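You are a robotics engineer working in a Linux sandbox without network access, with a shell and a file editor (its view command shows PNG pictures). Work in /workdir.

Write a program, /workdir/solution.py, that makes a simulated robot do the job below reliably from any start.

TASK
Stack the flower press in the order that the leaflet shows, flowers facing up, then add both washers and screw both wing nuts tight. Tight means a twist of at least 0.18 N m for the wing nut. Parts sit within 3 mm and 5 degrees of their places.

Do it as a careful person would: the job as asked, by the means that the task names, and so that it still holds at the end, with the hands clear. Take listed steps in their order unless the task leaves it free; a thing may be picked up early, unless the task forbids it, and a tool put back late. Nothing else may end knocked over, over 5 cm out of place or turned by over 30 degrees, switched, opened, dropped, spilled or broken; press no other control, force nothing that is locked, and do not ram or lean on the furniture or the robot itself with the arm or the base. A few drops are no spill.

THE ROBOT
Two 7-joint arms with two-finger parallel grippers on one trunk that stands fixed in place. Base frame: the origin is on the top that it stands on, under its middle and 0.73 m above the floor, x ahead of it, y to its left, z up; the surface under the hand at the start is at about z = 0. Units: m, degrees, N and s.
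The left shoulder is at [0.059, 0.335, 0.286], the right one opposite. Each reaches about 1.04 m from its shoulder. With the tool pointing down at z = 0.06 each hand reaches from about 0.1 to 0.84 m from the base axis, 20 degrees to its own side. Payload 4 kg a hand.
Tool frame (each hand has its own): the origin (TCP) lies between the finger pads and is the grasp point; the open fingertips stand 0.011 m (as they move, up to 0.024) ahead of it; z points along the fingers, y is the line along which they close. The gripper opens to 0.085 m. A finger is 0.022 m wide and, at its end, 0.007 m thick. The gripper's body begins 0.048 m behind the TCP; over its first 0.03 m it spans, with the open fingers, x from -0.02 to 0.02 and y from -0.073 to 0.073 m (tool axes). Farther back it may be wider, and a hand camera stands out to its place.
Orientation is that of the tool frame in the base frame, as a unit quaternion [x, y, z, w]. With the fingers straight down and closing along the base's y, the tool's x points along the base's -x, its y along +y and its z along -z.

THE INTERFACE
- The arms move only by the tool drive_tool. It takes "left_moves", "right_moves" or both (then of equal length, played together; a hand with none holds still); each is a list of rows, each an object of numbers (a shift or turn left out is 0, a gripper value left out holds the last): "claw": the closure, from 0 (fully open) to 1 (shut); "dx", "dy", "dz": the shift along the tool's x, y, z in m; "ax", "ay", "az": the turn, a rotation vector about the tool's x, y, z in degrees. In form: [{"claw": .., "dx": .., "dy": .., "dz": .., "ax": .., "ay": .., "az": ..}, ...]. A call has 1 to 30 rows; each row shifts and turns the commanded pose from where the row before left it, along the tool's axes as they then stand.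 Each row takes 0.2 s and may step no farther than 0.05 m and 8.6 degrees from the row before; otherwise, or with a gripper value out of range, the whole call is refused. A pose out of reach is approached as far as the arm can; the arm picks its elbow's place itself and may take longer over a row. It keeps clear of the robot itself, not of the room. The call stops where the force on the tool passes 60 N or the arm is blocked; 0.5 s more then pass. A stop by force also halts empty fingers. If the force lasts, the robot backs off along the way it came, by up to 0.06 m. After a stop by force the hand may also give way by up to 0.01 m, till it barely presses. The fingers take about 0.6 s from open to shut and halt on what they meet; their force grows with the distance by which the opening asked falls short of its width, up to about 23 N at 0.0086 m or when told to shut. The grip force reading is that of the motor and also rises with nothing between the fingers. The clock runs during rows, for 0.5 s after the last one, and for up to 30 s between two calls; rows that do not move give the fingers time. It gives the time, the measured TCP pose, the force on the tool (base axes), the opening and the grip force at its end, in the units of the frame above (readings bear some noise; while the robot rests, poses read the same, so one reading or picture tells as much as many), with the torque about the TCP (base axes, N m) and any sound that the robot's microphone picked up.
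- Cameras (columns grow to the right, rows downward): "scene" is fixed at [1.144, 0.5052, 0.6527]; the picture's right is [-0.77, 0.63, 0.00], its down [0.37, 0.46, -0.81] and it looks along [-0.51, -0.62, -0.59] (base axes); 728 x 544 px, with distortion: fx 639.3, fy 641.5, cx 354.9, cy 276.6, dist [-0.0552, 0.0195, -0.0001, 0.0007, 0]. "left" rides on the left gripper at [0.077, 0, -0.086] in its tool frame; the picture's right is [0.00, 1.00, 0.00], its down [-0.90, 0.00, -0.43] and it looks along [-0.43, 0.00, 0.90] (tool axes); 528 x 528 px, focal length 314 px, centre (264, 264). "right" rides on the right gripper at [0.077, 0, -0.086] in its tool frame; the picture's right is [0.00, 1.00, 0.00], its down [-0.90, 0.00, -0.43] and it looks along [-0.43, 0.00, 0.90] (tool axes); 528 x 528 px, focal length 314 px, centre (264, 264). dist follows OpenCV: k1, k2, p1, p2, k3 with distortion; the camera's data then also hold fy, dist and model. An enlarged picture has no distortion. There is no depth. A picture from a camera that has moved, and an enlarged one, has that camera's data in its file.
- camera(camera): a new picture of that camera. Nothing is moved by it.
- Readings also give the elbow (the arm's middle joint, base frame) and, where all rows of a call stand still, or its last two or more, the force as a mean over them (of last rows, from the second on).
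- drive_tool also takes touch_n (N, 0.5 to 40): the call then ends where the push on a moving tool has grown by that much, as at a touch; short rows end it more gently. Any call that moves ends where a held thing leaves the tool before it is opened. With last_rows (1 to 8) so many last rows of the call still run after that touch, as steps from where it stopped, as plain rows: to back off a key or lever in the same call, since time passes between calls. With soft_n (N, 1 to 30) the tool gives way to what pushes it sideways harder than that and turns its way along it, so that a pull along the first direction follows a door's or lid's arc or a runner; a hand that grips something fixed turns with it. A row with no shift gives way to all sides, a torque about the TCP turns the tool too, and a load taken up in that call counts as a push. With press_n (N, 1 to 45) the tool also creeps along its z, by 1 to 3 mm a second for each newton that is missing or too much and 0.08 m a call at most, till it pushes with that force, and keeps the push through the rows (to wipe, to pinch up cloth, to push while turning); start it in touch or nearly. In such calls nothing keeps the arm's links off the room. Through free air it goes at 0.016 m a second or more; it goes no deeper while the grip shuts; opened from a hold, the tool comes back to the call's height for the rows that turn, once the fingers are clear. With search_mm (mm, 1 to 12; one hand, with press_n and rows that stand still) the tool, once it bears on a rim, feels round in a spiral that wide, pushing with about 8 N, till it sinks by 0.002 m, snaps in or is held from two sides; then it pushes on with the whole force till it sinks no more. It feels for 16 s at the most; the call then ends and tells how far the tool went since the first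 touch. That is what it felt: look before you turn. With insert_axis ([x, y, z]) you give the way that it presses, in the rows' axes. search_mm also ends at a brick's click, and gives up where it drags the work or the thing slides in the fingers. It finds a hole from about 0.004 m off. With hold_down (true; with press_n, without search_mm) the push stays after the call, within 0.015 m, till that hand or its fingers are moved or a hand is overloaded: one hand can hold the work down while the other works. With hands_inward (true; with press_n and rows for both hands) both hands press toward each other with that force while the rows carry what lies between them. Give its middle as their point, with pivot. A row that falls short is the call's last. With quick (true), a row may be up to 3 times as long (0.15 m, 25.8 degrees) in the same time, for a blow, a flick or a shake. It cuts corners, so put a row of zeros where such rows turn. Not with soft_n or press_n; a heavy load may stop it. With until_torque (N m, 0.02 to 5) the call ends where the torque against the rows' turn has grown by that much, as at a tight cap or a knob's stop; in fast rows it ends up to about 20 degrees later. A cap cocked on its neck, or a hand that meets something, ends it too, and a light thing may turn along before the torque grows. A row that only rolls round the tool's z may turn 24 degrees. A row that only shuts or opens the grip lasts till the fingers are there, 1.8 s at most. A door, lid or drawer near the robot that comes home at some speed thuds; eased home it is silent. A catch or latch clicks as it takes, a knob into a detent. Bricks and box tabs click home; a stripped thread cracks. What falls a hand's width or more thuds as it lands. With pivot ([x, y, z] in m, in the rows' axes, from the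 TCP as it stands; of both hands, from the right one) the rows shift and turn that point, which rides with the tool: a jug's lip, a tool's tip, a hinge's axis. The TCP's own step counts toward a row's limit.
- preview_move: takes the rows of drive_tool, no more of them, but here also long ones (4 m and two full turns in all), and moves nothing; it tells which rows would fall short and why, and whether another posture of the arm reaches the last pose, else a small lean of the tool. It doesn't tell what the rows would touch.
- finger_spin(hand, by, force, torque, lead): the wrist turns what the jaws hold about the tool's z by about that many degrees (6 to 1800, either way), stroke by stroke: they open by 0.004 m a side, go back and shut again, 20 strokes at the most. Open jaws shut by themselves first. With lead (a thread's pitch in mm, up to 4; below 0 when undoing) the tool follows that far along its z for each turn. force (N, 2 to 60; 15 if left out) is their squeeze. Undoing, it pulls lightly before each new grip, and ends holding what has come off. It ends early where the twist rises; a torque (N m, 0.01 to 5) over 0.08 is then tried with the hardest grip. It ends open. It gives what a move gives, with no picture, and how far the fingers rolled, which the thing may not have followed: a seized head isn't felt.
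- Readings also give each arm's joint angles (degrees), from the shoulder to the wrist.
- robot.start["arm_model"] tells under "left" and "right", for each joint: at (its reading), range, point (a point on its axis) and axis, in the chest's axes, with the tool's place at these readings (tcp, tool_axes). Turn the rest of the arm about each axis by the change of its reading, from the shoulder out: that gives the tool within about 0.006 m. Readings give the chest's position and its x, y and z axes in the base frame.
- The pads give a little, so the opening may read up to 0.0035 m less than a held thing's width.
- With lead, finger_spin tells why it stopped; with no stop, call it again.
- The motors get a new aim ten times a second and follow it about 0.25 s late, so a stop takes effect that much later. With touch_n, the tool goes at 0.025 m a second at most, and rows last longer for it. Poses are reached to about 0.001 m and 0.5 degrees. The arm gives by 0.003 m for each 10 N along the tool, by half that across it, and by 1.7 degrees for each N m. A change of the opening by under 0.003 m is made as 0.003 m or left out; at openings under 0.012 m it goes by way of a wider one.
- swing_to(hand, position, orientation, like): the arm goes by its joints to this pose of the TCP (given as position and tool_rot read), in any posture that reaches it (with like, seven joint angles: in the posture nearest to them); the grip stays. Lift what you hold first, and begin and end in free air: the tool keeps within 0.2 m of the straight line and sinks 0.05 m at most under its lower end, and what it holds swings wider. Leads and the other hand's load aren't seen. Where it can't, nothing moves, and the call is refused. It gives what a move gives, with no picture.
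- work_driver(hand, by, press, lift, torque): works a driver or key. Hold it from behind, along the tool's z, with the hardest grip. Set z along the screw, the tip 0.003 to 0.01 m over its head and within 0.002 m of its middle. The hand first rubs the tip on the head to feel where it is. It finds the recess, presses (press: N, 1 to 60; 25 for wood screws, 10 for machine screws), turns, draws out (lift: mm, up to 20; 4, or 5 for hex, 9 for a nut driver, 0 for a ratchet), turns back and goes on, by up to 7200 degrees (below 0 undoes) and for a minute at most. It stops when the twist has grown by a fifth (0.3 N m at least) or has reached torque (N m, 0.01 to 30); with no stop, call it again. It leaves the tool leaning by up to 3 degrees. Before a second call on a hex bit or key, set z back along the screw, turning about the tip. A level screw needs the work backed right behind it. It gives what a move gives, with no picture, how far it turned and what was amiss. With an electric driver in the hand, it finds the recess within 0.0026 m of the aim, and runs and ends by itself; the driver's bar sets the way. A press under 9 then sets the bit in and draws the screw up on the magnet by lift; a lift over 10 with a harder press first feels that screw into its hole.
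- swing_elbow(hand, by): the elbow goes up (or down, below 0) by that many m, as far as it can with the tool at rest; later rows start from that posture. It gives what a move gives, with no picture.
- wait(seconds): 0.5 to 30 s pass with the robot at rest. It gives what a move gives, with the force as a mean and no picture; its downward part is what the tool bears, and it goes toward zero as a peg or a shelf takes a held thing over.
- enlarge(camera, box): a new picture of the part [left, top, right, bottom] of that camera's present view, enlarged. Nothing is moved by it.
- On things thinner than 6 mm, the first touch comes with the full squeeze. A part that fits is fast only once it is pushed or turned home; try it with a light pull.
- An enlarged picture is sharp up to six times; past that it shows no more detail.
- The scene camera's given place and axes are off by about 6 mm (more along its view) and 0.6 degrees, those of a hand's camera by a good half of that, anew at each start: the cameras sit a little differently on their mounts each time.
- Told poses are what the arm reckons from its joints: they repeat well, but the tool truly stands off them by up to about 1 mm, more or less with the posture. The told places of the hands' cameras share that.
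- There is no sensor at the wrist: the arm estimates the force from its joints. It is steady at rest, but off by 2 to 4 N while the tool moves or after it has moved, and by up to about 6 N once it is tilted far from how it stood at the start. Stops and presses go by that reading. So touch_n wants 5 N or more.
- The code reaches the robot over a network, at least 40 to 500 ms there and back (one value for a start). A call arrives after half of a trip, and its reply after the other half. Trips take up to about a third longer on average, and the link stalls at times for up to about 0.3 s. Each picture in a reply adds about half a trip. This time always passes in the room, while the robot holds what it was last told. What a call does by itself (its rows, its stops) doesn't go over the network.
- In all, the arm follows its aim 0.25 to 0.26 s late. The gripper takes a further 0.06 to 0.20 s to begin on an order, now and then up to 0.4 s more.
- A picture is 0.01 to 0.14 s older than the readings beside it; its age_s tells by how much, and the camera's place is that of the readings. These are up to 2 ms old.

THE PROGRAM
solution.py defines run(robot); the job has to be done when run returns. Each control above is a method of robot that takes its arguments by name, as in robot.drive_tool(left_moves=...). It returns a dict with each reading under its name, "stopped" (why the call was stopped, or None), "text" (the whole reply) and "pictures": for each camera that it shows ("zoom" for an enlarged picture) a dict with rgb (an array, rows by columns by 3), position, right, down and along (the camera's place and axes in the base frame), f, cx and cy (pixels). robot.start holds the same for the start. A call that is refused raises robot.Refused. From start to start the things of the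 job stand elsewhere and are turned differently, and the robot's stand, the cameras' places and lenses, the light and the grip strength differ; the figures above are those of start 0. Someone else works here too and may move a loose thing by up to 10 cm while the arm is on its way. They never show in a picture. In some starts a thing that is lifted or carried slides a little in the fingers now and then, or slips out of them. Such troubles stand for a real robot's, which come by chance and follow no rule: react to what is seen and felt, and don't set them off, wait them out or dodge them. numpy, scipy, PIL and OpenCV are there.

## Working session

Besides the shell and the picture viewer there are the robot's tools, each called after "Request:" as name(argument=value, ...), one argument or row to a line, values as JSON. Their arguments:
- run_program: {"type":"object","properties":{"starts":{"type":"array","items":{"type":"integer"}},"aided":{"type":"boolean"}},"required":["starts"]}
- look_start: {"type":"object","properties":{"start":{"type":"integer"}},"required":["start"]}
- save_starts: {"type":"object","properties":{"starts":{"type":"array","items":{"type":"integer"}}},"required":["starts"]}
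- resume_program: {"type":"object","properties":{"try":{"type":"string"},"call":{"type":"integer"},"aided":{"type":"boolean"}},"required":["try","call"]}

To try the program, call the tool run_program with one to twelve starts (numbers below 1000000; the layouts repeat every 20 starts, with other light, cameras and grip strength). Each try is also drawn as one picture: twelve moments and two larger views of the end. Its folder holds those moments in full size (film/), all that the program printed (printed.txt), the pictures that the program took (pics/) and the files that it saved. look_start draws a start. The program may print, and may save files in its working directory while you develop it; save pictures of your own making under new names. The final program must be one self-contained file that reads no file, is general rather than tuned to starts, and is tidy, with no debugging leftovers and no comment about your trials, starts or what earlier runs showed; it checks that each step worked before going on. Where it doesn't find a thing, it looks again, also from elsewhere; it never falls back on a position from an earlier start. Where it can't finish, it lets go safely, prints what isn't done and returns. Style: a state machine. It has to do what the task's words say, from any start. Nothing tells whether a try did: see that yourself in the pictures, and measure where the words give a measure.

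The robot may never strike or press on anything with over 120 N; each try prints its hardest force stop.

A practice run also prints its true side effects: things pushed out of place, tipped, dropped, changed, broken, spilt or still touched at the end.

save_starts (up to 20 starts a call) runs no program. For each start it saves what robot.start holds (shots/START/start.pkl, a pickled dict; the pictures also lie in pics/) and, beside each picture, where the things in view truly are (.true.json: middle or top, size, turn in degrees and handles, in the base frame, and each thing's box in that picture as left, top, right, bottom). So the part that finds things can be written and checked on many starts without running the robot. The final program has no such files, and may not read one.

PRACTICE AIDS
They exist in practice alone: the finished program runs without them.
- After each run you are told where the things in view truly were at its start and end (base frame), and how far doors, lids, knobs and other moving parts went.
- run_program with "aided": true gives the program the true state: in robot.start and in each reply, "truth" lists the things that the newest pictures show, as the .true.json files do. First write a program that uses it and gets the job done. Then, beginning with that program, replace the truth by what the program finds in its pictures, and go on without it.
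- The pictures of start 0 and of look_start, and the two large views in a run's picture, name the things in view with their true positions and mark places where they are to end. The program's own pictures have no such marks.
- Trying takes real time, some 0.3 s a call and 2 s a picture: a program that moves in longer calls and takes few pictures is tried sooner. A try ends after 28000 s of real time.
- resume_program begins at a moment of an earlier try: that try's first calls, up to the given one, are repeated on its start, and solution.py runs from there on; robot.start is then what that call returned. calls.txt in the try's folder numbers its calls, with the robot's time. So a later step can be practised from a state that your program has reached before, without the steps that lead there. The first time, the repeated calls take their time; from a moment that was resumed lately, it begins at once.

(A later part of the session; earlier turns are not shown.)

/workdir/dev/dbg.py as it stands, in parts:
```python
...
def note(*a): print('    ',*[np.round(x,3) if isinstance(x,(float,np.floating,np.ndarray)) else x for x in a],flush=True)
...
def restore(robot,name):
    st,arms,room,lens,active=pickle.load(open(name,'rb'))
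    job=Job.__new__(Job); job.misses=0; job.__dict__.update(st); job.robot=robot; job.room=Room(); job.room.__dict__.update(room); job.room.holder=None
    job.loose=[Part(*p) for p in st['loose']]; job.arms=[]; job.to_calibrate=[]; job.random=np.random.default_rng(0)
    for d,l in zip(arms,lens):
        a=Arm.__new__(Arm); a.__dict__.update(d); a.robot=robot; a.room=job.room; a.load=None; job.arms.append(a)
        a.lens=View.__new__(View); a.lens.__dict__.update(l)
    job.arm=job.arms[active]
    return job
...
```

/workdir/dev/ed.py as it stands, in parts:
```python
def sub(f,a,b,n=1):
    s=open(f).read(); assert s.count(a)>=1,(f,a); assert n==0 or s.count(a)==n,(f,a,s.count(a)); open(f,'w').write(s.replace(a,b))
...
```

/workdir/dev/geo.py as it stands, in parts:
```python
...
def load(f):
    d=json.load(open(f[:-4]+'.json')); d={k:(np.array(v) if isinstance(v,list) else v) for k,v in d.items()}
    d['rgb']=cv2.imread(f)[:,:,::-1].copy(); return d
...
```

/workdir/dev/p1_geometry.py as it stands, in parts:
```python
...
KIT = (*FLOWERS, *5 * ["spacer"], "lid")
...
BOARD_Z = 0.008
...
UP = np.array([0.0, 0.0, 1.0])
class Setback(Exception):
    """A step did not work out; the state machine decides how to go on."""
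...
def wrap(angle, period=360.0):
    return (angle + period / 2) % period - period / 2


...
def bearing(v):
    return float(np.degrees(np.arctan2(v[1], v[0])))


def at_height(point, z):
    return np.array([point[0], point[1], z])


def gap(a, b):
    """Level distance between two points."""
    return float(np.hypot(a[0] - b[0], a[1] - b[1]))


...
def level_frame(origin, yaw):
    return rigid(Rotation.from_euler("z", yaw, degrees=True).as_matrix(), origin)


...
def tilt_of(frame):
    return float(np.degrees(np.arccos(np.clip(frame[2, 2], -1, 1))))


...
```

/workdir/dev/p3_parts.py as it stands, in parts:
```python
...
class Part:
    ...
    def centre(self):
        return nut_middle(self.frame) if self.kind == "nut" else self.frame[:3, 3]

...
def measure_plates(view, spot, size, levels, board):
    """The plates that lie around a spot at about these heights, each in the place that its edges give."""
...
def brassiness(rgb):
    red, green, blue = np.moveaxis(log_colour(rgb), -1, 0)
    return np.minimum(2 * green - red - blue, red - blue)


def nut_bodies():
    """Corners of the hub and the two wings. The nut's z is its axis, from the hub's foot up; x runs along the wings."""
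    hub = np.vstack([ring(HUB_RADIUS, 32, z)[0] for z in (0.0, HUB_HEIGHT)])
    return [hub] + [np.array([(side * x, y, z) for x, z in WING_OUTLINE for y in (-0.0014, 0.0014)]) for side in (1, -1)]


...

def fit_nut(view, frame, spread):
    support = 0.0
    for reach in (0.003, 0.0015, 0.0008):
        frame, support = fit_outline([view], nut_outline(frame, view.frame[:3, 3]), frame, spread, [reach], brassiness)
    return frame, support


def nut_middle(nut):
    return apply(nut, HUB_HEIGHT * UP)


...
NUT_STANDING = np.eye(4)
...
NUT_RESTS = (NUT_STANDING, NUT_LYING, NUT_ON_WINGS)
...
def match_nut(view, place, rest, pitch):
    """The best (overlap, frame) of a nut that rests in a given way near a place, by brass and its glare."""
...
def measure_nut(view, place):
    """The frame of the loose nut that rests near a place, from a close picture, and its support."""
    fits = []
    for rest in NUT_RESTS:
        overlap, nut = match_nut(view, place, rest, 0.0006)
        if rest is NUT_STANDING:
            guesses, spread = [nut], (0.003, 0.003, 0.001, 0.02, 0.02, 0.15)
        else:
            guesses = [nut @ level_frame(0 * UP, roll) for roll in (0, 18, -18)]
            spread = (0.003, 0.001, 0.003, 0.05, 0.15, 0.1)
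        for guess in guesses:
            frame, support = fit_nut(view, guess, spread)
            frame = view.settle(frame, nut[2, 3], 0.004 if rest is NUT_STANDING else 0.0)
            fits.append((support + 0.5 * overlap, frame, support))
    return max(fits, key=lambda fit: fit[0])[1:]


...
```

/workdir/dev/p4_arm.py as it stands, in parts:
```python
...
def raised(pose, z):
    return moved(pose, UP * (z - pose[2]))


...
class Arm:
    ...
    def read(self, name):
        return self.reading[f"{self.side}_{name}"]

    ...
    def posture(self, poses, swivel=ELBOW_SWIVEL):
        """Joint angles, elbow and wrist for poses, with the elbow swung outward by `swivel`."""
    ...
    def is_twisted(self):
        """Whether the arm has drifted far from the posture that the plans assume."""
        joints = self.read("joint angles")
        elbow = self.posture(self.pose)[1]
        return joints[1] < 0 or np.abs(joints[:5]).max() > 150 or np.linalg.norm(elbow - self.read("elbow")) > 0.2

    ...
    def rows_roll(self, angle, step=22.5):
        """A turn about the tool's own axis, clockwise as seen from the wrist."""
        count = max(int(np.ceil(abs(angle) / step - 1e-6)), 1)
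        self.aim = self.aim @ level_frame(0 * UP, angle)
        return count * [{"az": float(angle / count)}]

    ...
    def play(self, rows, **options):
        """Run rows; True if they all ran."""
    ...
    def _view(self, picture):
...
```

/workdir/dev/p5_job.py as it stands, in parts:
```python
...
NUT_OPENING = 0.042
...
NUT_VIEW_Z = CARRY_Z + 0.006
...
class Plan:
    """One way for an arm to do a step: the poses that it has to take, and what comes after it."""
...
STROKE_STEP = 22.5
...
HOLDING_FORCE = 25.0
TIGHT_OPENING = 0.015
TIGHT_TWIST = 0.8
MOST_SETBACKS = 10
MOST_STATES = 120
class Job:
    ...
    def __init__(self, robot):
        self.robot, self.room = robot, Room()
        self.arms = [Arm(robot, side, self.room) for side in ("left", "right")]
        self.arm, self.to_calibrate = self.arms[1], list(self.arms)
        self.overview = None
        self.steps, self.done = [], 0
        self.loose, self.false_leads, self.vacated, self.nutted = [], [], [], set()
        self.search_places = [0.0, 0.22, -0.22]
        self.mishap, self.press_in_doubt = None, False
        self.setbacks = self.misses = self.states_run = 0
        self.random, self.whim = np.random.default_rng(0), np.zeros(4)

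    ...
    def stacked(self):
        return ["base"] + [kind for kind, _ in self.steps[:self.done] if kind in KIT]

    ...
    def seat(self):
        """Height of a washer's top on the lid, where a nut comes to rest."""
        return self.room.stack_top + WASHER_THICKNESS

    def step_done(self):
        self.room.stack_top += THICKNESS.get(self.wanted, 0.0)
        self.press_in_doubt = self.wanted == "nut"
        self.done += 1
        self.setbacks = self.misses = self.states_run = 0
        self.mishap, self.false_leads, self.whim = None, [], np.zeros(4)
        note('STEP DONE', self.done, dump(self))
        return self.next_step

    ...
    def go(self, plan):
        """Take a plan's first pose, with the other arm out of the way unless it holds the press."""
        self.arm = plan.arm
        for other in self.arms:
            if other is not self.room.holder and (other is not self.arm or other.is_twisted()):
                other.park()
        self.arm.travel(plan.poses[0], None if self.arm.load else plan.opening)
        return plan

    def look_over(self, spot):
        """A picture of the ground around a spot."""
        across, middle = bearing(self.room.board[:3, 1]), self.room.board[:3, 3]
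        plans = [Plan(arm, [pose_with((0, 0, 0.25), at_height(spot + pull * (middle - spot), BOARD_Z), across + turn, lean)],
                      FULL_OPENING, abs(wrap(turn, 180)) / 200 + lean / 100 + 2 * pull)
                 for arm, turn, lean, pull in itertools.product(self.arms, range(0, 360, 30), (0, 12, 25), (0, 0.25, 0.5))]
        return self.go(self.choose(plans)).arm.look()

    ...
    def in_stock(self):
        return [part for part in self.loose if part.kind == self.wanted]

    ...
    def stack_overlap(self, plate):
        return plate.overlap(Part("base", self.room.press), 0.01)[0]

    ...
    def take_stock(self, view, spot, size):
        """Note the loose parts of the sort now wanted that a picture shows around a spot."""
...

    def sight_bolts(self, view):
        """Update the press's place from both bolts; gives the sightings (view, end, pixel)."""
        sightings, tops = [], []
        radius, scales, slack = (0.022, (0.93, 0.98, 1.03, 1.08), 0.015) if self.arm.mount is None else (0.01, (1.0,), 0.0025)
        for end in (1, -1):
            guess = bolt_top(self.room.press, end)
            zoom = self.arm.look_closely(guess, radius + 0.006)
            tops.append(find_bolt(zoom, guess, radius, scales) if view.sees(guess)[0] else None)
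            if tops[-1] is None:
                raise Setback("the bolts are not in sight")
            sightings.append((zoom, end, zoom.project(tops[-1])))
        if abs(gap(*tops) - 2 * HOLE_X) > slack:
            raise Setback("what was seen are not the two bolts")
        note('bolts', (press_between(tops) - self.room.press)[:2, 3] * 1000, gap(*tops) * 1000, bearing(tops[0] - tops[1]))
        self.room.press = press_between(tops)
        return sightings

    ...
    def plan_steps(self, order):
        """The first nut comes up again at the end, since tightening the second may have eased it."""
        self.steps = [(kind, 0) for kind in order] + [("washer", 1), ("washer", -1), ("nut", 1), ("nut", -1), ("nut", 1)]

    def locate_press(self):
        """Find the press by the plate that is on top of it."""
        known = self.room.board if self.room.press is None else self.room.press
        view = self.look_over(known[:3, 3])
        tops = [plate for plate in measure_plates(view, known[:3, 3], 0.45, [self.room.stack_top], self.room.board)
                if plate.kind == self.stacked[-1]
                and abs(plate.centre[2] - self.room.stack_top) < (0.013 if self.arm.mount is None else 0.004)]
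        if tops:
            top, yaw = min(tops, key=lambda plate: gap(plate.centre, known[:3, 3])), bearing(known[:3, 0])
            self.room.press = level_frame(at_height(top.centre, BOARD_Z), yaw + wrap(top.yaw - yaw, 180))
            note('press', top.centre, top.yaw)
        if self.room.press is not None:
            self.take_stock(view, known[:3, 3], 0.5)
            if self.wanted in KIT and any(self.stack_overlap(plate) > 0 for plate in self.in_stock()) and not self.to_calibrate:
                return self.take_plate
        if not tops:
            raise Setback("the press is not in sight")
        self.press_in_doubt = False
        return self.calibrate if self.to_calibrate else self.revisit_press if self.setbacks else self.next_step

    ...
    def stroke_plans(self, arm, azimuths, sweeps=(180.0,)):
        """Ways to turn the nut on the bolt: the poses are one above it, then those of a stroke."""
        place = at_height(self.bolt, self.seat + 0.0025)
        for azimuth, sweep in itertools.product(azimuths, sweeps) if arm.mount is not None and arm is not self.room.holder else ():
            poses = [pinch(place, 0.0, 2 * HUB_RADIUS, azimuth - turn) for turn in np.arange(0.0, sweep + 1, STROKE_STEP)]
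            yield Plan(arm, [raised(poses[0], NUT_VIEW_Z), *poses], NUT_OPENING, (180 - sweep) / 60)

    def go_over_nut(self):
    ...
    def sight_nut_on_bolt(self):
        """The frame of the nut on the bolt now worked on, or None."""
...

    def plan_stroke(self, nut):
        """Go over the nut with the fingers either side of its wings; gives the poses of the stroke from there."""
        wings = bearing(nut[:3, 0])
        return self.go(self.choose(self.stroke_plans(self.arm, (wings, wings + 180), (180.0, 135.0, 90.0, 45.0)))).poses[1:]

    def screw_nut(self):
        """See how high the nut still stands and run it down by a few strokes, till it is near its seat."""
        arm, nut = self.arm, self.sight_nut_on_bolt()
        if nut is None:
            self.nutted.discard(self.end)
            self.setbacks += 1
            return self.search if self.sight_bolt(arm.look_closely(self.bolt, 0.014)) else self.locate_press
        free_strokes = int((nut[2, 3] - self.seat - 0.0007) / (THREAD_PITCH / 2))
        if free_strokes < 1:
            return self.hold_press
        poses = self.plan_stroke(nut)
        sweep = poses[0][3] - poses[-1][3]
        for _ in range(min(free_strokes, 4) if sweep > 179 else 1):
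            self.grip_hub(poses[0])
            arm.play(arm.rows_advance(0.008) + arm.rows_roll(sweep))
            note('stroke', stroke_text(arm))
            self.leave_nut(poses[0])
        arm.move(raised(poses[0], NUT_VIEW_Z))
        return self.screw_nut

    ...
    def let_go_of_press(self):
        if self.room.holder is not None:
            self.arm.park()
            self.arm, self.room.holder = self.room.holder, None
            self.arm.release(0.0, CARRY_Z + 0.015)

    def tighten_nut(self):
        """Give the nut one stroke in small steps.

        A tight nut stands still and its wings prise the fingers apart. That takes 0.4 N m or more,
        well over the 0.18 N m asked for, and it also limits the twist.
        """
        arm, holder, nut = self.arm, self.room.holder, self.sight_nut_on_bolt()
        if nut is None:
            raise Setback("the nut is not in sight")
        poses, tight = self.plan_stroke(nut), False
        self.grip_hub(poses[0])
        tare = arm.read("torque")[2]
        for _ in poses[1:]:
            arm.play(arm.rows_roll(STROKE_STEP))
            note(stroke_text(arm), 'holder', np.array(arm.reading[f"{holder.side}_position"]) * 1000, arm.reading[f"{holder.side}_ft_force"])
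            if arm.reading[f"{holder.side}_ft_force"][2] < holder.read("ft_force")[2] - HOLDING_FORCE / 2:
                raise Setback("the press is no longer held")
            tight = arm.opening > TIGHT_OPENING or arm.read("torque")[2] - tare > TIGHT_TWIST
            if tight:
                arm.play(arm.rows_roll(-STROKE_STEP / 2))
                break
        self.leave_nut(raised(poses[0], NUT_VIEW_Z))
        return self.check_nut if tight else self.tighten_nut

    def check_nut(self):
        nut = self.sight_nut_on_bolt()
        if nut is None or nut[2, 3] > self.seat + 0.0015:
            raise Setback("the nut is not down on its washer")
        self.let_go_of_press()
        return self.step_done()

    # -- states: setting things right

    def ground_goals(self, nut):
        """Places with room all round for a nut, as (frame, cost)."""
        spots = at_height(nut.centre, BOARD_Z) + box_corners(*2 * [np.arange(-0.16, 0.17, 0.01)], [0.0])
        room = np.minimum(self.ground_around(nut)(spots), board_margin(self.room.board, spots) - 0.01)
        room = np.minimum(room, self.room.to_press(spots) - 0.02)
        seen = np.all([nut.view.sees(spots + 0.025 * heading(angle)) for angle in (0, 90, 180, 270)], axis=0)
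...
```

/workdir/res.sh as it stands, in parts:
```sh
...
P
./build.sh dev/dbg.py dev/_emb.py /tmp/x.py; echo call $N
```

View /tmp/m.png

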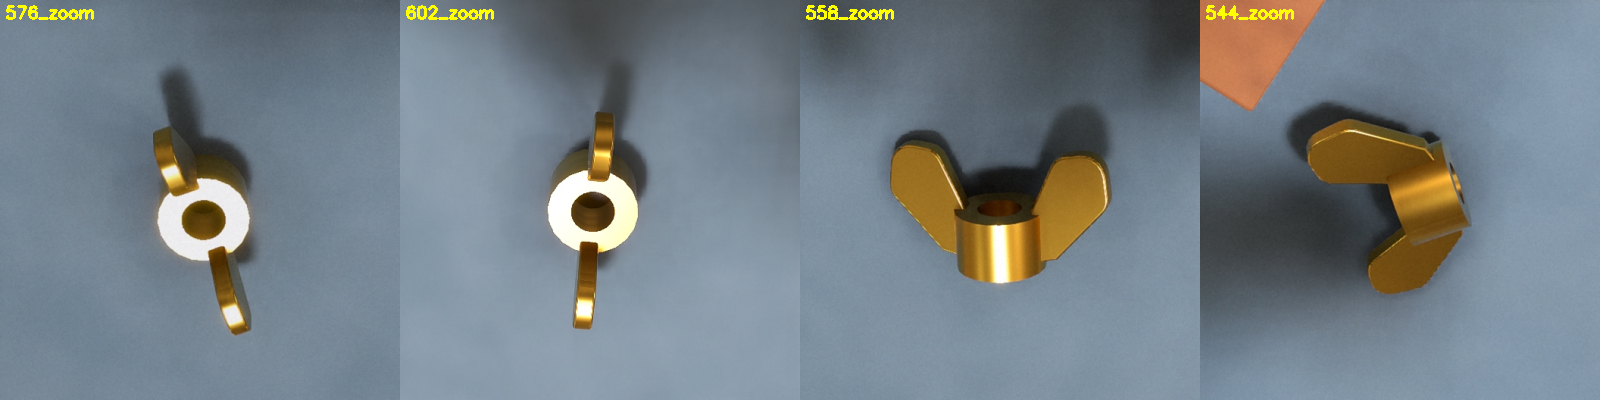

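```bash
cd /workdir && cut -c1-150 runs/028_start106/printed.txt | sed -n '/n 555 cpu/,/n 666 cpu/p' | grep -v "w 13.6   holder" | grep -v "^     bear"; grep -c "swing_to" runs/028_start106/calls.txt; python - <<'E'
import pickle,numpy as np
s=pickle.load(open('shots/0/start.pkl','rb')); print(np.array(s['arm_model']['left']['range']))
E
```

```text
> start_nut ('nut', -1) t 906.7 n 555 cpu 123
     plan left [  0.457  -0.023   0.127 340.      0.   ] 0.731
     q l [24, 44, -32, 83, 25, 60, -41] swivel 24 [ 0.2 -0.2 -0.2] [0.1 0.1 0.2]
     bolt [-0.095  0.061]
     in hand [-0.4  0.7  0.3] [-0.8 -0.6 -0.3] 0.982
     stop l p [482.7 -31.6  98. ] [-19.8  -0.5] err [0.1 0.3 4.9] F [-0.5, -0.4, 0.3] w 0.0136 stopped in row 1 (left hand): the force on the tool cha
     nut on the bolt [-0.308 -0.026 -2.902]
     started l p [484.  -32.4  97.5] [159.7  -0.2] err [ 0.1 -0.3  3.5] F [-2.8, 1.5, 4.7] w 0.0136  
> screw_nut ('nut', -1) t 925.2 n 564 cpu 123
     nut on bolt [-0.333 -0.293  5.045] 159.721 0.663
     plan left [  0.483  -0.032   0.122 339.721   0.   ] 0.765
     q l [3, 27, 76, 78, -27, 94, 49] swivel -38 [-0.3 -0.1 -1.4] [-0.1  0.4  0. ]
     q l [22, 49, -36, 77, 29, 64, -41] swivel 28 [ 0.4 -0.   0.6] [ 0.1 -0.1 -0. ]
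     stroke [483.5 -32.5  90.9] az 160 F [-4.3, 3.2, 11.7] Tz 0.15 w 13.6  
     stroke [484.  -32.8  90.3] az 160 F [-3.6, 3.1, 9.4] Tz 0.01 w 13.6  
     stroke [484.3 -32.7  89.9] az 160 F [-1.7, 1.8, 9.5] Tz 0.06 w 13.6  
     stroke [484.6 -32.9  90.5] az 160 F [-1.9, 3.0, 12.3] Tz 0.00 w 13.3  
> screw_nut ('nut', -1) t 976.9 n 581 cpu 125
     nut on bolt [ 1.55  -0.366  3.511] 167.408 0.706
     plan left [  0.485  -0.033   0.122 347.408   0.   ] 0.745
     q l [5, 34, 88, 78, -34, 99, 67] swivel -50 [1.3 0.9 0.2] [-0.1 -0.   0.3]
     q l [23, 48, -33, 77, 27, 63, -47] swivel 26 [ 0.4 -0.5 -0.9] [ 0.   0.1 -0.1]
     stroke [484.4 -31.8  92.2] az 168 F [-3.1, 3.6, 14.3] Tz 0.06 w 13.6  
     stroke [486.  -33.3  91.1] az 168 F [-3.5, 2.6, 8.3] Tz 0.05 w 13.6  
     stroke [487.  -33.6  91.3] az 168 F [-0.4, 1.7, 9.0] Tz 0.09 w 13.6  
     stroke [486.  -33.4  90.5] az 168 F [-0.4, 1.1, 7.3] Tz 0.08 w 12.4  
> screw_nut ('nut', -1) t 1032.7 n 598 cpu 126
     nut on bolt [ 1.113 -1.034  1.521] 8.897 0.931
     plan left [ 0.486 -0.034  0.122  8.897  0.   ] 0.692
     q l [6, 33, 87, 78, -33, 98, 56] swivel -50 [0.9 1.6 0.3] [0.2 0.  0.2]
     q l [24, 48, -31, 76, 25, 64, -67] swivel 24 [-0.3  0.2  0.3] [ 0.4 -0.2 -0.2]
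     stroke [485.3 -34.2  91.1] az -171 F [-4.0, 2.4, 11.6] Tz 0.09 w 13.6  
> screw_nut ('nut', -1) t 1060.1 n 606 cpu 127
     nut on bolt [ 0.014 -0.412  1.13 ] 9.545 0.562
> hold_press ('nut', -1) t 1060.1 n 607 cpu 128
     plan left [  0.395   0.031   0.131 195.    -55.   ] 0.952
     q l [104, 46, 40, 122, 59, 32, 37] swivel -26 [ 0.8 -0.1 -0.2] [ 0.3 -0.1  0.2]
     stop l p [394.2  31.6  85.4] [-165.1  -55.1] err [-0.5  0.2  5.3] F [-3.7, 0.6, 0.1] w 0.0 stopped in row 1 (left hand): the force on the tool ch
     touch l p [394.2  31.6  85.4] [-165.1  -55.1] err [0. 0. 0.] F [-3.7, 0.6, 0.1] w 0.0 stopped in row 1 (left hand): the force on the tool changed
     plan right [  0.486  -0.034   0.122 180.      0.   ] 0.518
     q r [0, 62, -75, 86, 60, 79, 101] swivel 62 [ 1.  -0.8 -1.8] [-0.4  0.1 -0.1]
> tighten_nut ('nut', -1) t 1080.5 n 615 cpu 129
     nut on bolt [0.181 0.251 1.417] 8.832 1.614
     plan right [  0.486  -0.034   0.122 188.832   0.   ] 0.649
     q r [0, 63, -76, 86, 62, 79, 109] swivel 64 [ 0.7  0.8 -0.2] [-0.1 -0.4 -0.1]
> tighten_nut ('nut', -1) t 1097.5 n 627 cpu 130
     nut on bolt [-0.326 -0.113  0.913] 10.296 0.602
     plan right [  0.486  -0.034   0.122 190.296   0.   ] 0.66
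     q r [-83, 32, -74, 74, 31, 96, 65] swivel 44 [ 1.7 -0.1  0.3] [-0.   0.2 -0.1]
     q r [0, 63, -76, 86, 62, 80, 111] swivel 64 [ 0.4 -0.7 -1.1] [-0.1 -0.1  0.1]
> tighten_nut ('nut', -1) t 1123.8 n 640 cpu 133
     nut on bolt [ 0.194 -0.369  0.38 ] 11.363 0.585
     plan right [  0.486  -0.034   0.122 191.363   0.   ] 0.685
     q r [-83, 32, -74, 74, 31, 95, 65] swivel 42 [ 0.5 -0.4  1. ] [-0.1  0.1 -0.2]
     q r [0, 63, -76, 85, 62, 80, 112] swivel 64 [0.2 1.  0.9] [ 0.2 -0.1  0. ]
> tighten_nut ('nut', -1) t 1149.0 n 653 cpu 134
     nut on bolt [ 0.053 -0.235 -0.165] 12.607 0.377
     plan right [  0.486  -0.035   0.122 192.607   0.   ] 0.709
     q r [-82, 31, -72, 73, 30, 95, 66] swivel 40 [-0.9  0.6 -0.2] [-0. -0.  0.]
     q r [0, 63, -76, 85, 61, 80, 114] swivel 64 [ 0.4 -0.9 -0.7] [ 0.   0.3 -0.2]
> tighten_nut ('nut', -1) t 1174.5 n 666 cpu 136
14
[[-175.  175.]
 [-126.  126.]
 [-175.  175.]
 [   2.  145.]
 [-175.  175.]
 [-117.  117.]
 [-175.  175.]]
```

```bash
cd /workdir && python - <<'E'
exec(open('dev/ed.py').read())
# glare-proof edge feature for loose nuts
sub(p3,'''def nut_bodies():''','''def gleam(rgb):
    """High on brass, also where it glares white."""
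    return np.maximum(brassiness(rgb), (rgb[..., :2].min(-1) - 195) / 50)


def nut_bodies():''')
sub(p3,'''def fit_nut(view, frame, spread):''','''def fit_nut(view, frame, spread, feature=brassiness):''')
sub(p3,'''frame, spread, [reach], brassiness)''','''frame, spread, [reach], feature)''')
sub(p3,'''            frame, support = fit_nut(view, guess, spread)
            frame = view.settle''','''            frame, support = fit_nut(view, guess, spread, gleam)
            frame = view.settle''')
# strokes about the middle of the wrist's range
sub(p5,'''            yield Plan(arm, [raised(poses[0], NUT_VIEW_Z), *poses], NUT_OPENING, (180 - sweep) / 60)
''','''            wrist = np.abs(arm.posture(np.array(poses))[0][:, 6] - 15).max()
            yield Plan(arm, [raised(poses[0], NUT_VIEW_Z), *poses], NUT_OPENING, (180 - sweep) / 60 + max(wrist - 95, 0) / 150)
''')
sub(p5,'''            if other is not self.room.holder and (other is not self.arm or other.is_twisted()):
''','''            if self.room.holder is None and (other is not self.arm or other.is_twisted()):
''')
sub(p5,'''        self.press_in_doubt = self.wanted == "nut"
''','')
sub(p5,'''        """The first nut comes up again at the end, since tightening the second may have eased it."""
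        self.steps = [(kind, 0) for kind in order] + [("washer", 1), ("washer", -1), ("nut", 1), ("nut", -1), ("nut", 1)]
''','''        self.steps = [(kind, 0) for kind in order] + [("washer", 1), ("washer", -1), ("nut", 1), ("nut", -1)]
''')
sub(p5,'''    def locate_press(self):
        """Find the press by the plate that is on top of it."""
        known = self.room.board if self.room.press is None else self.room.press
        view = self.look_over(known[:3, 3])
        tops = [plate for plate in measure_plates(view, known[:3, 3], 0.45, [self.room.stack_top], self.room.board)
                if plate.kind == self.stacked[-1]
                and abs(plate.centre[2] - self.room.stack_top) < (0.013 if self.arm.mount is None else 0.004)]
        if tops:
            top, yaw = min(tops, key=lambda plate: gap(plate.centre, known[:3, 3])), bearing(known[:3, 0])
            self.room.press = level_frame(at_height(top.centre, BOARD_Z), yaw + wrap(top.yaw - yaw, 180))
            note('press', top.centre, top.yaw)
        if self.room.press is not None:
            self.take_stock(view, known[:3, 3], 0.5)
            if self.wanted in KIT and any(self.stack_overlap(plate) > 0 for plate in self.in_stock()) and not self.to_calibrate:
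                return self.take_plate
        if not tops:
            raise Setback("the press is not in sight")
''','''    def locate_press(self):
        spot = (self.room.board if self.room.press is None else self.room.press)[:3, 3]
        view = self.look_over(spot)
        found = self.sight_press(view)
        if self.room.press is not None:
            self.take_stock(view, spot, 0.5)
            if self.wanted in KIT and any(self.stack_overlap(plate) > 0 for plate in self.in_stock()) and not self.to_calibrate:
                return self.take_plate
        if not found:
            raise Setback("the press is not in sight")
''')
sub(p5,'''    def sight_bolts(self, view):''','''    def sight_press(self, view):
        """Update the press's place from the plate that is on top of it; False if the picture does not show that."""
        known = self.room.board if self.room.press is None else self.room.press
        tops = [plate for plate in measure_plates(view, known[:3, 3], 0.45, [self.room.stack_top], self.room.board)
                if plate.kind == self.stacked[-1]
                and abs(plate.centre[2] - self.room.stack_top) < (0.013 if self.arm.mount is None else 0.004)]
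        if tops:
            top, yaw = min(tops, key=lambda plate: gap(plate.centre, known[:3, 3])), bearing(known[:3, 0])
            self.room.press = level_frame(at_height(top.centre, BOARD_Z), yaw + wrap(top.yaw - yaw, 180))
            note('press', top.centre, top.yaw)
        return bool(tops)

    def sight_bolts(self, view):''')
sub(p5,'''        free_strokes = int(''','''        note('eased', self.wings_to_press(nut), self.tight_at)
        if self.end in self.tight_at and -10 < wrap(self.wings_to_press(nut) - self.tight_at[self.end], 180) < EASED_BY:
            return self.step_done()
        free_strokes = int(''')
sub(p5,'''    def plan_stroke(self, nut):''','''    def wings_to_press(self, nut):
        return bearing(nut[:3, 0]) - bearing(self.room.press[:3, 0])

    def plan_stroke(self, nut):''')
sub(p5,'''        """See how high the nut still stands and run it down by a few strokes, till it is near its seat."""''',
'''        """Look at the nut: one that is as it was when tight is done, one that stands high is run down by a few strokes."""''')
sub(p5,'''        """Give the nut one stroke in small steps.

        A tight nut stands still and its wings prise the fingers apart. That takes 0.4 N m or more,
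        well over the 0.18 N m asked for, and it also limits the twist.
        """''','''        """Give the nut one stroke in steps, which get small once its hub slips between the fingers.

        A tight nut stands still and its wings prise the fingers apart. That takes 0.4 N m or more,
        well over the 0.18 N m asked for, and it also limits the twist.
        """''')
sub(p5,'''        tare = arm.read("torque")[2]
        for _ in poses[1:]:
            arm.play(arm.rows_roll(STROKE_STEP))
''','''        width, tare = arm.opening, arm.read("torque")[2]
        sweep, step = poses[0][3] - poses[-1][3], STROKE_STEP
        while sweep > 1 and not tight:
            arm.play(arm.rows_roll(min(step, sweep)))
            sweep -= step
''')
sub(p5,'''            tight = arm.opening > TIGHT_OPENING or arm.read("torque")[2] - tare > TIGHT_TWIST
            if tight:
                arm.play(arm.rows_roll(-STROKE_STEP / 2))
                break
        self.leave_nut''','''            if abs(arm.opening - width) > 0.0002:
                step = STROKE_STEP / 4
            tight = arm.opening > TIGHT_OPENING or arm.read("torque")[2] - tare > TIGHT_TWIST
        if tight:
            arm.play(arm.rows_roll(-STROKE_STEP / 4))
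        self.leave_nut''')
sub(p5,'''    def check_nut(self):
        nut = self.sight_nut_on_bolt()
        if nut is None or nut[2, 3] > self.seat + 0.0015:
            raise Setback("the nut is not down on its washer")
        self.let_go_of_press()
        return self.step_done()
''','''    def check_nut(self):
        """Note how the tight nut stands. Work on one nut can ease the other, so both come up again."""
        nut = self.sight_nut_on_bolt()
        if nut is None or nut[2, 3] > self.seat + 0.0015:
            raise Setback("the nut is not down on its washer")
        self.let_go_of_press()
        if not self.sight_press(self.look_over(self.room.press[:3, 3])):
            self.press_in_doubt = True
            raise Setback("the press is not in sight")
        self.tight_at[self.end] = self.wings_to_press(nut)
        if self.done < MOST_STEPS:
            self.steps[self.done + 1:] = [("nut", -self.end), ("nut", self.end)]
        return self.step_done()
''')
sub(p5,'''self.loose, self.false_leads, self.vacated, self.nutted = [], [], [], set()
''','''self.loose, self.false_leads, self.vacated = [], [], []
        self.nutted, self.tight_at = set(), {}
''')
sub(p5,'''TIGHT_OPENING = 0.015
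TIGHT_TWIST = 0.8
''','''TIGHT_OPENING = 0.0146
TIGHT_TWIST = 0.85
EASED_BY = 2.5
MOST_STEPS = 18
''')
sub('dev/dbg.py','job.misses=0;','job.misses=0; job.tight_at={};')
E
cat > /tmp/mn.py <<'E'
exec(open('dev/lib.py').read())
class R: start=None
job=restore(R,'runs/028_start106/job325.pkl')
def armview(job,f,k,opening=0.042):
    a=job.arms[k]; a.reading=dict(a.reading); a.reading[a.side+'_gripper_width']=opening
    return a._view(load(f))
P='runs/028_start106/pics/'
import glob
names=sorted(int(f.split('/')[-1][:3]) for f in glob.glob(P+'*_zoom.png'))
print(names[-45:])
for n,k,c in ((576,1,(.533,-.103)),(602,0,(.535,-.101)),(558,1,(.516,-.104)),(544,1,(.476,-.094)),(373,1,(.239,.004)),(388,1,(.309,.013)),(406,1,(.307,-.008))):
    if n not in names: continue
    v=armview(job,P+'%d_zoom.png'%n,k)
    for g in (brassiness,gleam):
        old=gleam; gleam=g
        f,s=measure_nut(v,at_height(c,BOARD_Z)); gleam=old
        print(n,g.__name__,nut_middle(f)*1000,round(bearing(f[:3,0]),1),round(tilt_of(f),1),round(s,2))
E
python /tmp/mn.py
```

```text
[323, 332, 338, 342, 345, 355, 360, 365, 372, 387, 403, 414, 415, 424, 441, 457, 466, 477, 489, 502, 514, 527, 534, 544, 558, 576, 588, 589, 602, 610, 611, 618, 636, 654, 663, 672, 684, 698, 711, 725, 737, 746, 756, 767, 774]
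576 brassiness [ 535.0136 -101.2475   16.9994] 25.5 0.7 0.6
576 gleam [ 535.0224 -101.2815   16.9969] 25.5 1.5 0.86
602 brassiness [ 535.1633 -101.349    16.9968] 26.4 1.5 0.77
602 gleam [ 535.005  -101.419    16.9976] 26.1 1.3 0.8
558 brassiness [ 517.8146 -104.3863   11.5913] -86.5 87.2 0.9
558 gleam [ 517.7545 -104.0688   11.8684] -99.3 134.7 0.93
544 brassiness [476.339  -96.7642   7.7519] -87.4 91.0 0.93
544 gleam [476.3459 -96.7404   7.8176] -87.4 91.0 0.92
```

```bash
cd /workdir && cat > /tmp/mn2.py <<'E'
exec(open('dev/lib.py').read())
class R: start=None
job=restore(R,'runs/028_start106/job325.pkl')
def armview(job,f,k,opening=0.042):
    a=job.arms[k]; a.reading=dict(a.reading); a.reading[a.side+'_gripper_width']=opening
    return a._view(load(f))
P='runs/028_start106/pics/'
for n,k,c in ((558,1,(.516,-.104)),(544,1,(.476,-.094)),(372,1,(.239,.004)),(387,1,(.309,.013)),(403,1,(.307,-.008)),(576,1,(.533,-.103))):
    view=armview(job,P+'%d_zoom.png'%n,k); place=at_height(c,BOARD_Z)
    for r,rest in enumerate(NUT_RESTS):
        overlap, nut = match_nut(view, place, rest, 0.0006)
        if rest is NUT_STANDING:
            guesses, spread = [nut], (0.003, 0.003, 0.001, 0.02, 0.02, 0.15)
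        else:
            guesses = [nut @ level_frame(0 * UP, roll) for roll in (0, 18, -18)]
            spread = (0.003, 0.001, 0.003, 0.05, 0.15, 0.1)
        o=[]
        for g in (brassiness,gleam):
            for guess in guesses:
                f, s = fit_nut(view, guess, spread,g)
                o.append('y%.0f t%.0f r%.2f z%.0f s%.2f'%(bearing(f[:3,0]),tilt_of(f),f[2,0],nut_middle(f)[2]*1000,s))
            o.append('||')
        print(n,r,'ov%.2f'%overlap,' | '.join(o))
E
python /tmp/mn2.py
```

```text
558 0 ov0.55 y129 t2 r-0.02 z15 s0.34 | || | y135 t1 r-0.02 z16 s0.31 | ||
558 1 ov0.79 y-86 t87 r-0.34 z12 s0.90 | y-85 t90 r-0.30 z14 s0.88 | y-86 t87 r-0.34 z12 s0.90 | || | y-86 t88 r-0.33 z12 s0.90 | y-85 t90 r-0.31 z14 s0.91 | y-87 t87 r-0.34 z11 s0.90 | ||
558 2 ov0.78 y-99 t135 r0.24 z12 s0.89 | y-99 t135 r0.23 z12 s0.90 | y-99 t135 r0.23 z12 s0.90 | || | y-99 t135 r0.23 z12 s0.93 | y-99 t135 r0.23 z12 s0.92 | y-99 t135 r0.23 z12 s0.93 | ||
544 0 ov0.54 y124 t0 r-0.00 z17 s0.31 | || | y124 t1 r0.01 z17 s0.33 | ||
544 1 ov0.71 y-88 t91 r-0.28 z9 s0.92 | y-90 t86 r-0.10 z11 s0.63 | y-87 t91 r-0.27 z8 s0.93 | || | y-88 t91 r-0.28 z8 s0.92 | y-90 t86 r-0.10 z11 s0.63 | y-87 t91 r-0.28 z8 s0.92 | ||
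544 2 ov0.68 y-85 t116 r-0.26 z8 s0.63 | y-86 t119 r-0.21 z12 s0.47 | y-81 t113 r-0.24 z15 s0.43 | || | y-85 t116 r-0.25 z8 s0.57 | y-86 t119 r-0.21 z12 s0.49 | y-81 t112 r-0.25 z16 s0.45 | ||
372 0 ov0.53 y32 t1 r0.01 z18 s0.42 | || | y31 t1 r0.01 z18 s0.42 | ||
372 1 ov0.70 y173 t87 r-0.12 z10 s0.68 | y173 t88 r-0.12 z11 s0.69 | y172 t89 r-0.30 z11 s0.92 | || | y173 t90 r-0.13 z11 s0.69 | y173 t91 r-0.13 z12 s0.68 | y172 t90 r-0.30 z11 s0.98 | ||
372 2 ov0.69 y177 t116 r-0.21 z13 s0.40 | y178 t115 r-0.15 z14 s0.38 | y180 t112 r-0.23 z14 s0.42 | || | y-180 t113 r-0.24 z15 s0.46 | y174 t118 r-0.22 z12 s0.39 | y180 t112 r-0.26 z14 s0.47 | ||
387 0 ov0.52 y37 t3 r-0.05 z19 s0.31 | || | y37 t3 r-0.05 z19 s0.31 | ||
387 1 ov0.78 y172 t87 r-0.35 z11 s0.96 | y164 t91 r0.16 z12 s0.72 | y172 t87 r-0.35 z10 s0.98 | || | y172 t87 r-0.35 z11 s0.96 | y164 t91 r0.16 z12 s0.72 | y172 t87 r-0.35 z10 s0.98 | ||
387 2 ov0.79 y160 t135 r0.20 z12 s0.96 | y160 t135 r0.20 z11 s0.97 | y160 t135 r0.20 z11 s0.95 | || | y160 t135 r0.20 z12 s0.96 | y160 t135 r0.20 z11 s0.97 | y160 t135 r0.20 z11 s0.95 | ||
403 0 ov0.65 y76 t1 r0.01 z17 s0.85 | || | y76 t1 r0.01 z17 s0.84 | ||
403 1 ov0.35 y-48 t89 r0.11 z15 s0.34 | y-49 t89 r0.34 z14 s0.28 | y-57 t91 r-0.43 z16 s0.31 | || | y-48 t89 r0.13 z15 s0.31 | y-49 t89 r0.31 z14 s0.28 | y-54 t91 r-0.40 z16 s0.27 | ||
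403 2 ov0.37 y77 t110 r0.12 z14 s0.28 | y61 t109 r0.42 z14 s0.35 | y79 t109 r-0.31 z14 s0.35 | || | y64 t108 r0.25 z14 s0.32 | y66 t109 r0.42 z14 s0.37 | y81 t109 r-0.40 z14 s0.35 | ||
576 0 ov0.71 y25 t1 r-0.01 z17 s0.60 | || | y26 t2 r-0.01 z18 s0.86 | ||
576 1 ov0.41 y38 t88 r-0.07 z14 s0.17 | y43 t81 r0.26 z15 s0.17 | y34 t82 r-0.14 z15 s0.18 | || | y37 t98 r0.11 z14 s0.30 | y40 t96 r0.28 z15 s0.28 | y45 t96 r-0.47 z15 s0.33 | ||
576 2 ov0.45 y32 t116 r0.27 z15 s0.16 | y31 t114 r0.35 z15 s0.15 | y44 t119 r-0.32 z14 s0.17 | || | y24 t105 r0.02 z15 s0.28 | y29 t102 r0.33 z15 s0.31 | y38 t107 r-0.49 z13 s0.34 | ||
```

```bash
cd /workdir && ls && ls dev && wc -l dev/*.py && cat build.sh && grep -n "def measure_nut" -A75 dev/p*.py | head -150
```

```text
__pycache__
build.sh
dev
dev_ctx3
dev_ctx4
dev_ctx5
dev_ctx6
dev_ctx7
emb.sh
mont.py
pics
res.sh
res2.sh
runs
shots
solution.py
start0
summ.py
t.py
v
_emb.py
base.py
dbg.py
e1.py
e2.py
e3.py
e4.py
e5.py
e6.py
e7.py
e8.py
ed.py
geo.py
lib.py
p1_geometry.py
p2_vision.py
p3_parts.py
p4_arm.py
p5_job.py
     2 dev/_emb.py
    39 dev/base.py
    73 dev/dbg.py
    25 dev/e1.py
    33 dev/e2.py
    35 dev/e3.py
    15 dev/e4.py
    49 dev/e5.py
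    37 dev/e6.py
    20 dev/e7.py
    16 dev/e8.py
     3 dev/ed.py
    20 dev/geo.py
    42 dev/lib.py
   130 dev/p1_geometry.py
   256 dev/p2_vision.py
   463 dev/p3_parts.py
   437 dev/p4_arm.py
   928 dev/p5_job.py
  2623 total
#!/bin/sh
cd /workdir; cat dev/p[0-9]*.py "$@" > solution.py; python3 -m py_compile solution.py
dev/p3_parts.py:420:def measure_nut(view, place):
dev/p3_parts.py-421-    """The frame of the loose nut that rests near a place, from a close picture, and its support."""
dev/p3_parts.py-422-    fits = []
dev/p3_parts.py-423-    for rest in NUT_RESTS:
dev/p3_parts.py-424-        overlap, nut = match_nut(view, place, rest, 0.0006)
dev/p3_parts.py-425-        if rest is NUT_STANDING:
dev/p3_parts.py-426-            guesses, spread = [nut], (0.003, 0.003, 0.001, 0.02, 0.02, 0.15)
dev/p3_parts.py-427-        else:
dev/p3_parts.py-428-            guesses = [nut @ level_frame(0 * UP, roll) for roll in (0, 18, -18)]
dev/p3_parts.py-429-            spread = (0.003, 0.001, 0.003, 0.05, 0.15, 0.1)
dev/p3_parts.py-430-        for guess in guesses:
dev/p3_parts.py-431-            frame, support = fit_nut(view, guess, spread, gleam)
dev/p3_parts.py-432-            frame = view.settle(frame, nut[2, 3], 0.004 if rest is NUT_STANDING else 0.0)
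dev/p3_parts.py-433-            fits.append((support + 0.5 * overlap, frame, support))
dev/p3_parts.py-434-    return max(fits, key=lambda fit: fit[0])[1:]
dev/p3_parts.py-435-
dev/p3_parts.py-436-
dev/p3_parts.py-437-def find_held_nut(view, in_hand):
dev/p3_parts.py-438-    """The frame of a nut that may have slid or tipped between the fingers, and its support."""
dev/p3_parts.py-439-    middle = translated(np.eye(4), HUB_HEIGHT / 2 * UP)
dev/p3_parts.py-440-    slides = [(0, 0, 0), (0.003, 0, 0), (-0.003, 0, 0), (0, 0, -0.003)]
dev/p3_parts.py-441-    guesses = [nudge([*slide, 0, 0, 0]) for slide in slides] + [middle @ nudge([0, 0, 0, 0, dip, 0]) @ invert(middle) for dip in (0.25, -0.25)]
dev/p3_parts.py-442-    fits = [fit_nut(view, view.tool @ in_hand @ guess, (0.002, 0.001, 0.002, 0.02, 0.1, 0.1)) for guess in guesses]
dev/p3_parts.py-443-    return max(fits, key=lambda fit: fit[1])
dev/p3_parts.py-444-
dev/p3_parts.py-445-
dev/p3_parts.py-446-def find_nut_on_bolt(view, top, seat):
dev/p3_parts.py-447-    """The frame of the nut that sits on a bolt, or None. The bolt's top, seen in its bore, tells how high it sits."""
dev/p3_parts.py-448-    fits = []
dev/p3_parts.py-449-    for z in np.linspace(seat, BOLT_TOP_Z - 0.002, 3):
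dev/p3_parts.py-450-        overlap, nut = match_nut(view, at_height(top, z), NUT_STANDING, 0.0006)
dev/p3_parts.py-451-        for place in (nut[:3, 3], at_height(top, z)) if overlap > 0.3 else ():
dev/p3_parts.py-452-            frame, support = fit_nut(view, rigid(nut[:3, :3], place), (0.0015, 0.0015, 0.003, 0.01, 0.01, 0.15))
dev/p3_parts.py-453-            fits.append((support - 10 * gap(frame[:3, 3], top), frame))
dev/p3_parts.py-454-    merit, frame = max(fits, key=lambda fit: fit[0], default=(0.0, None))
dev/p3_parts.py-455-    if merit < 0.5 or frame[2, 3] < seat - 0.004:
dev/p3_parts.py-456-        return None
dev/p3_parts.py-457-    flat, score = seek(view, ring_outline(BOLT_FLAT_RADIUS), at_height(frame[:3, 3], BOLT_TOP_Z), 0.002, 0.0001)
dev/p3_parts.py-458-    sight = nut_middle(frame) - view.frame[:3, 3]
dev/p3_parts.py-459-    if score > 0.55 and gap(sight, 0 * UP) > 0.02:
dev/p3_parts.py-460-        frame = translated(frame, sight * ((flat - nut_middle(frame))[:2] @ sight[:2]) / (sight[:2] @ sight[:2]))
dev/p3_parts.py-461-    return frame
dev/p3_parts.py-462-
dev/p3_parts.py-463-
```

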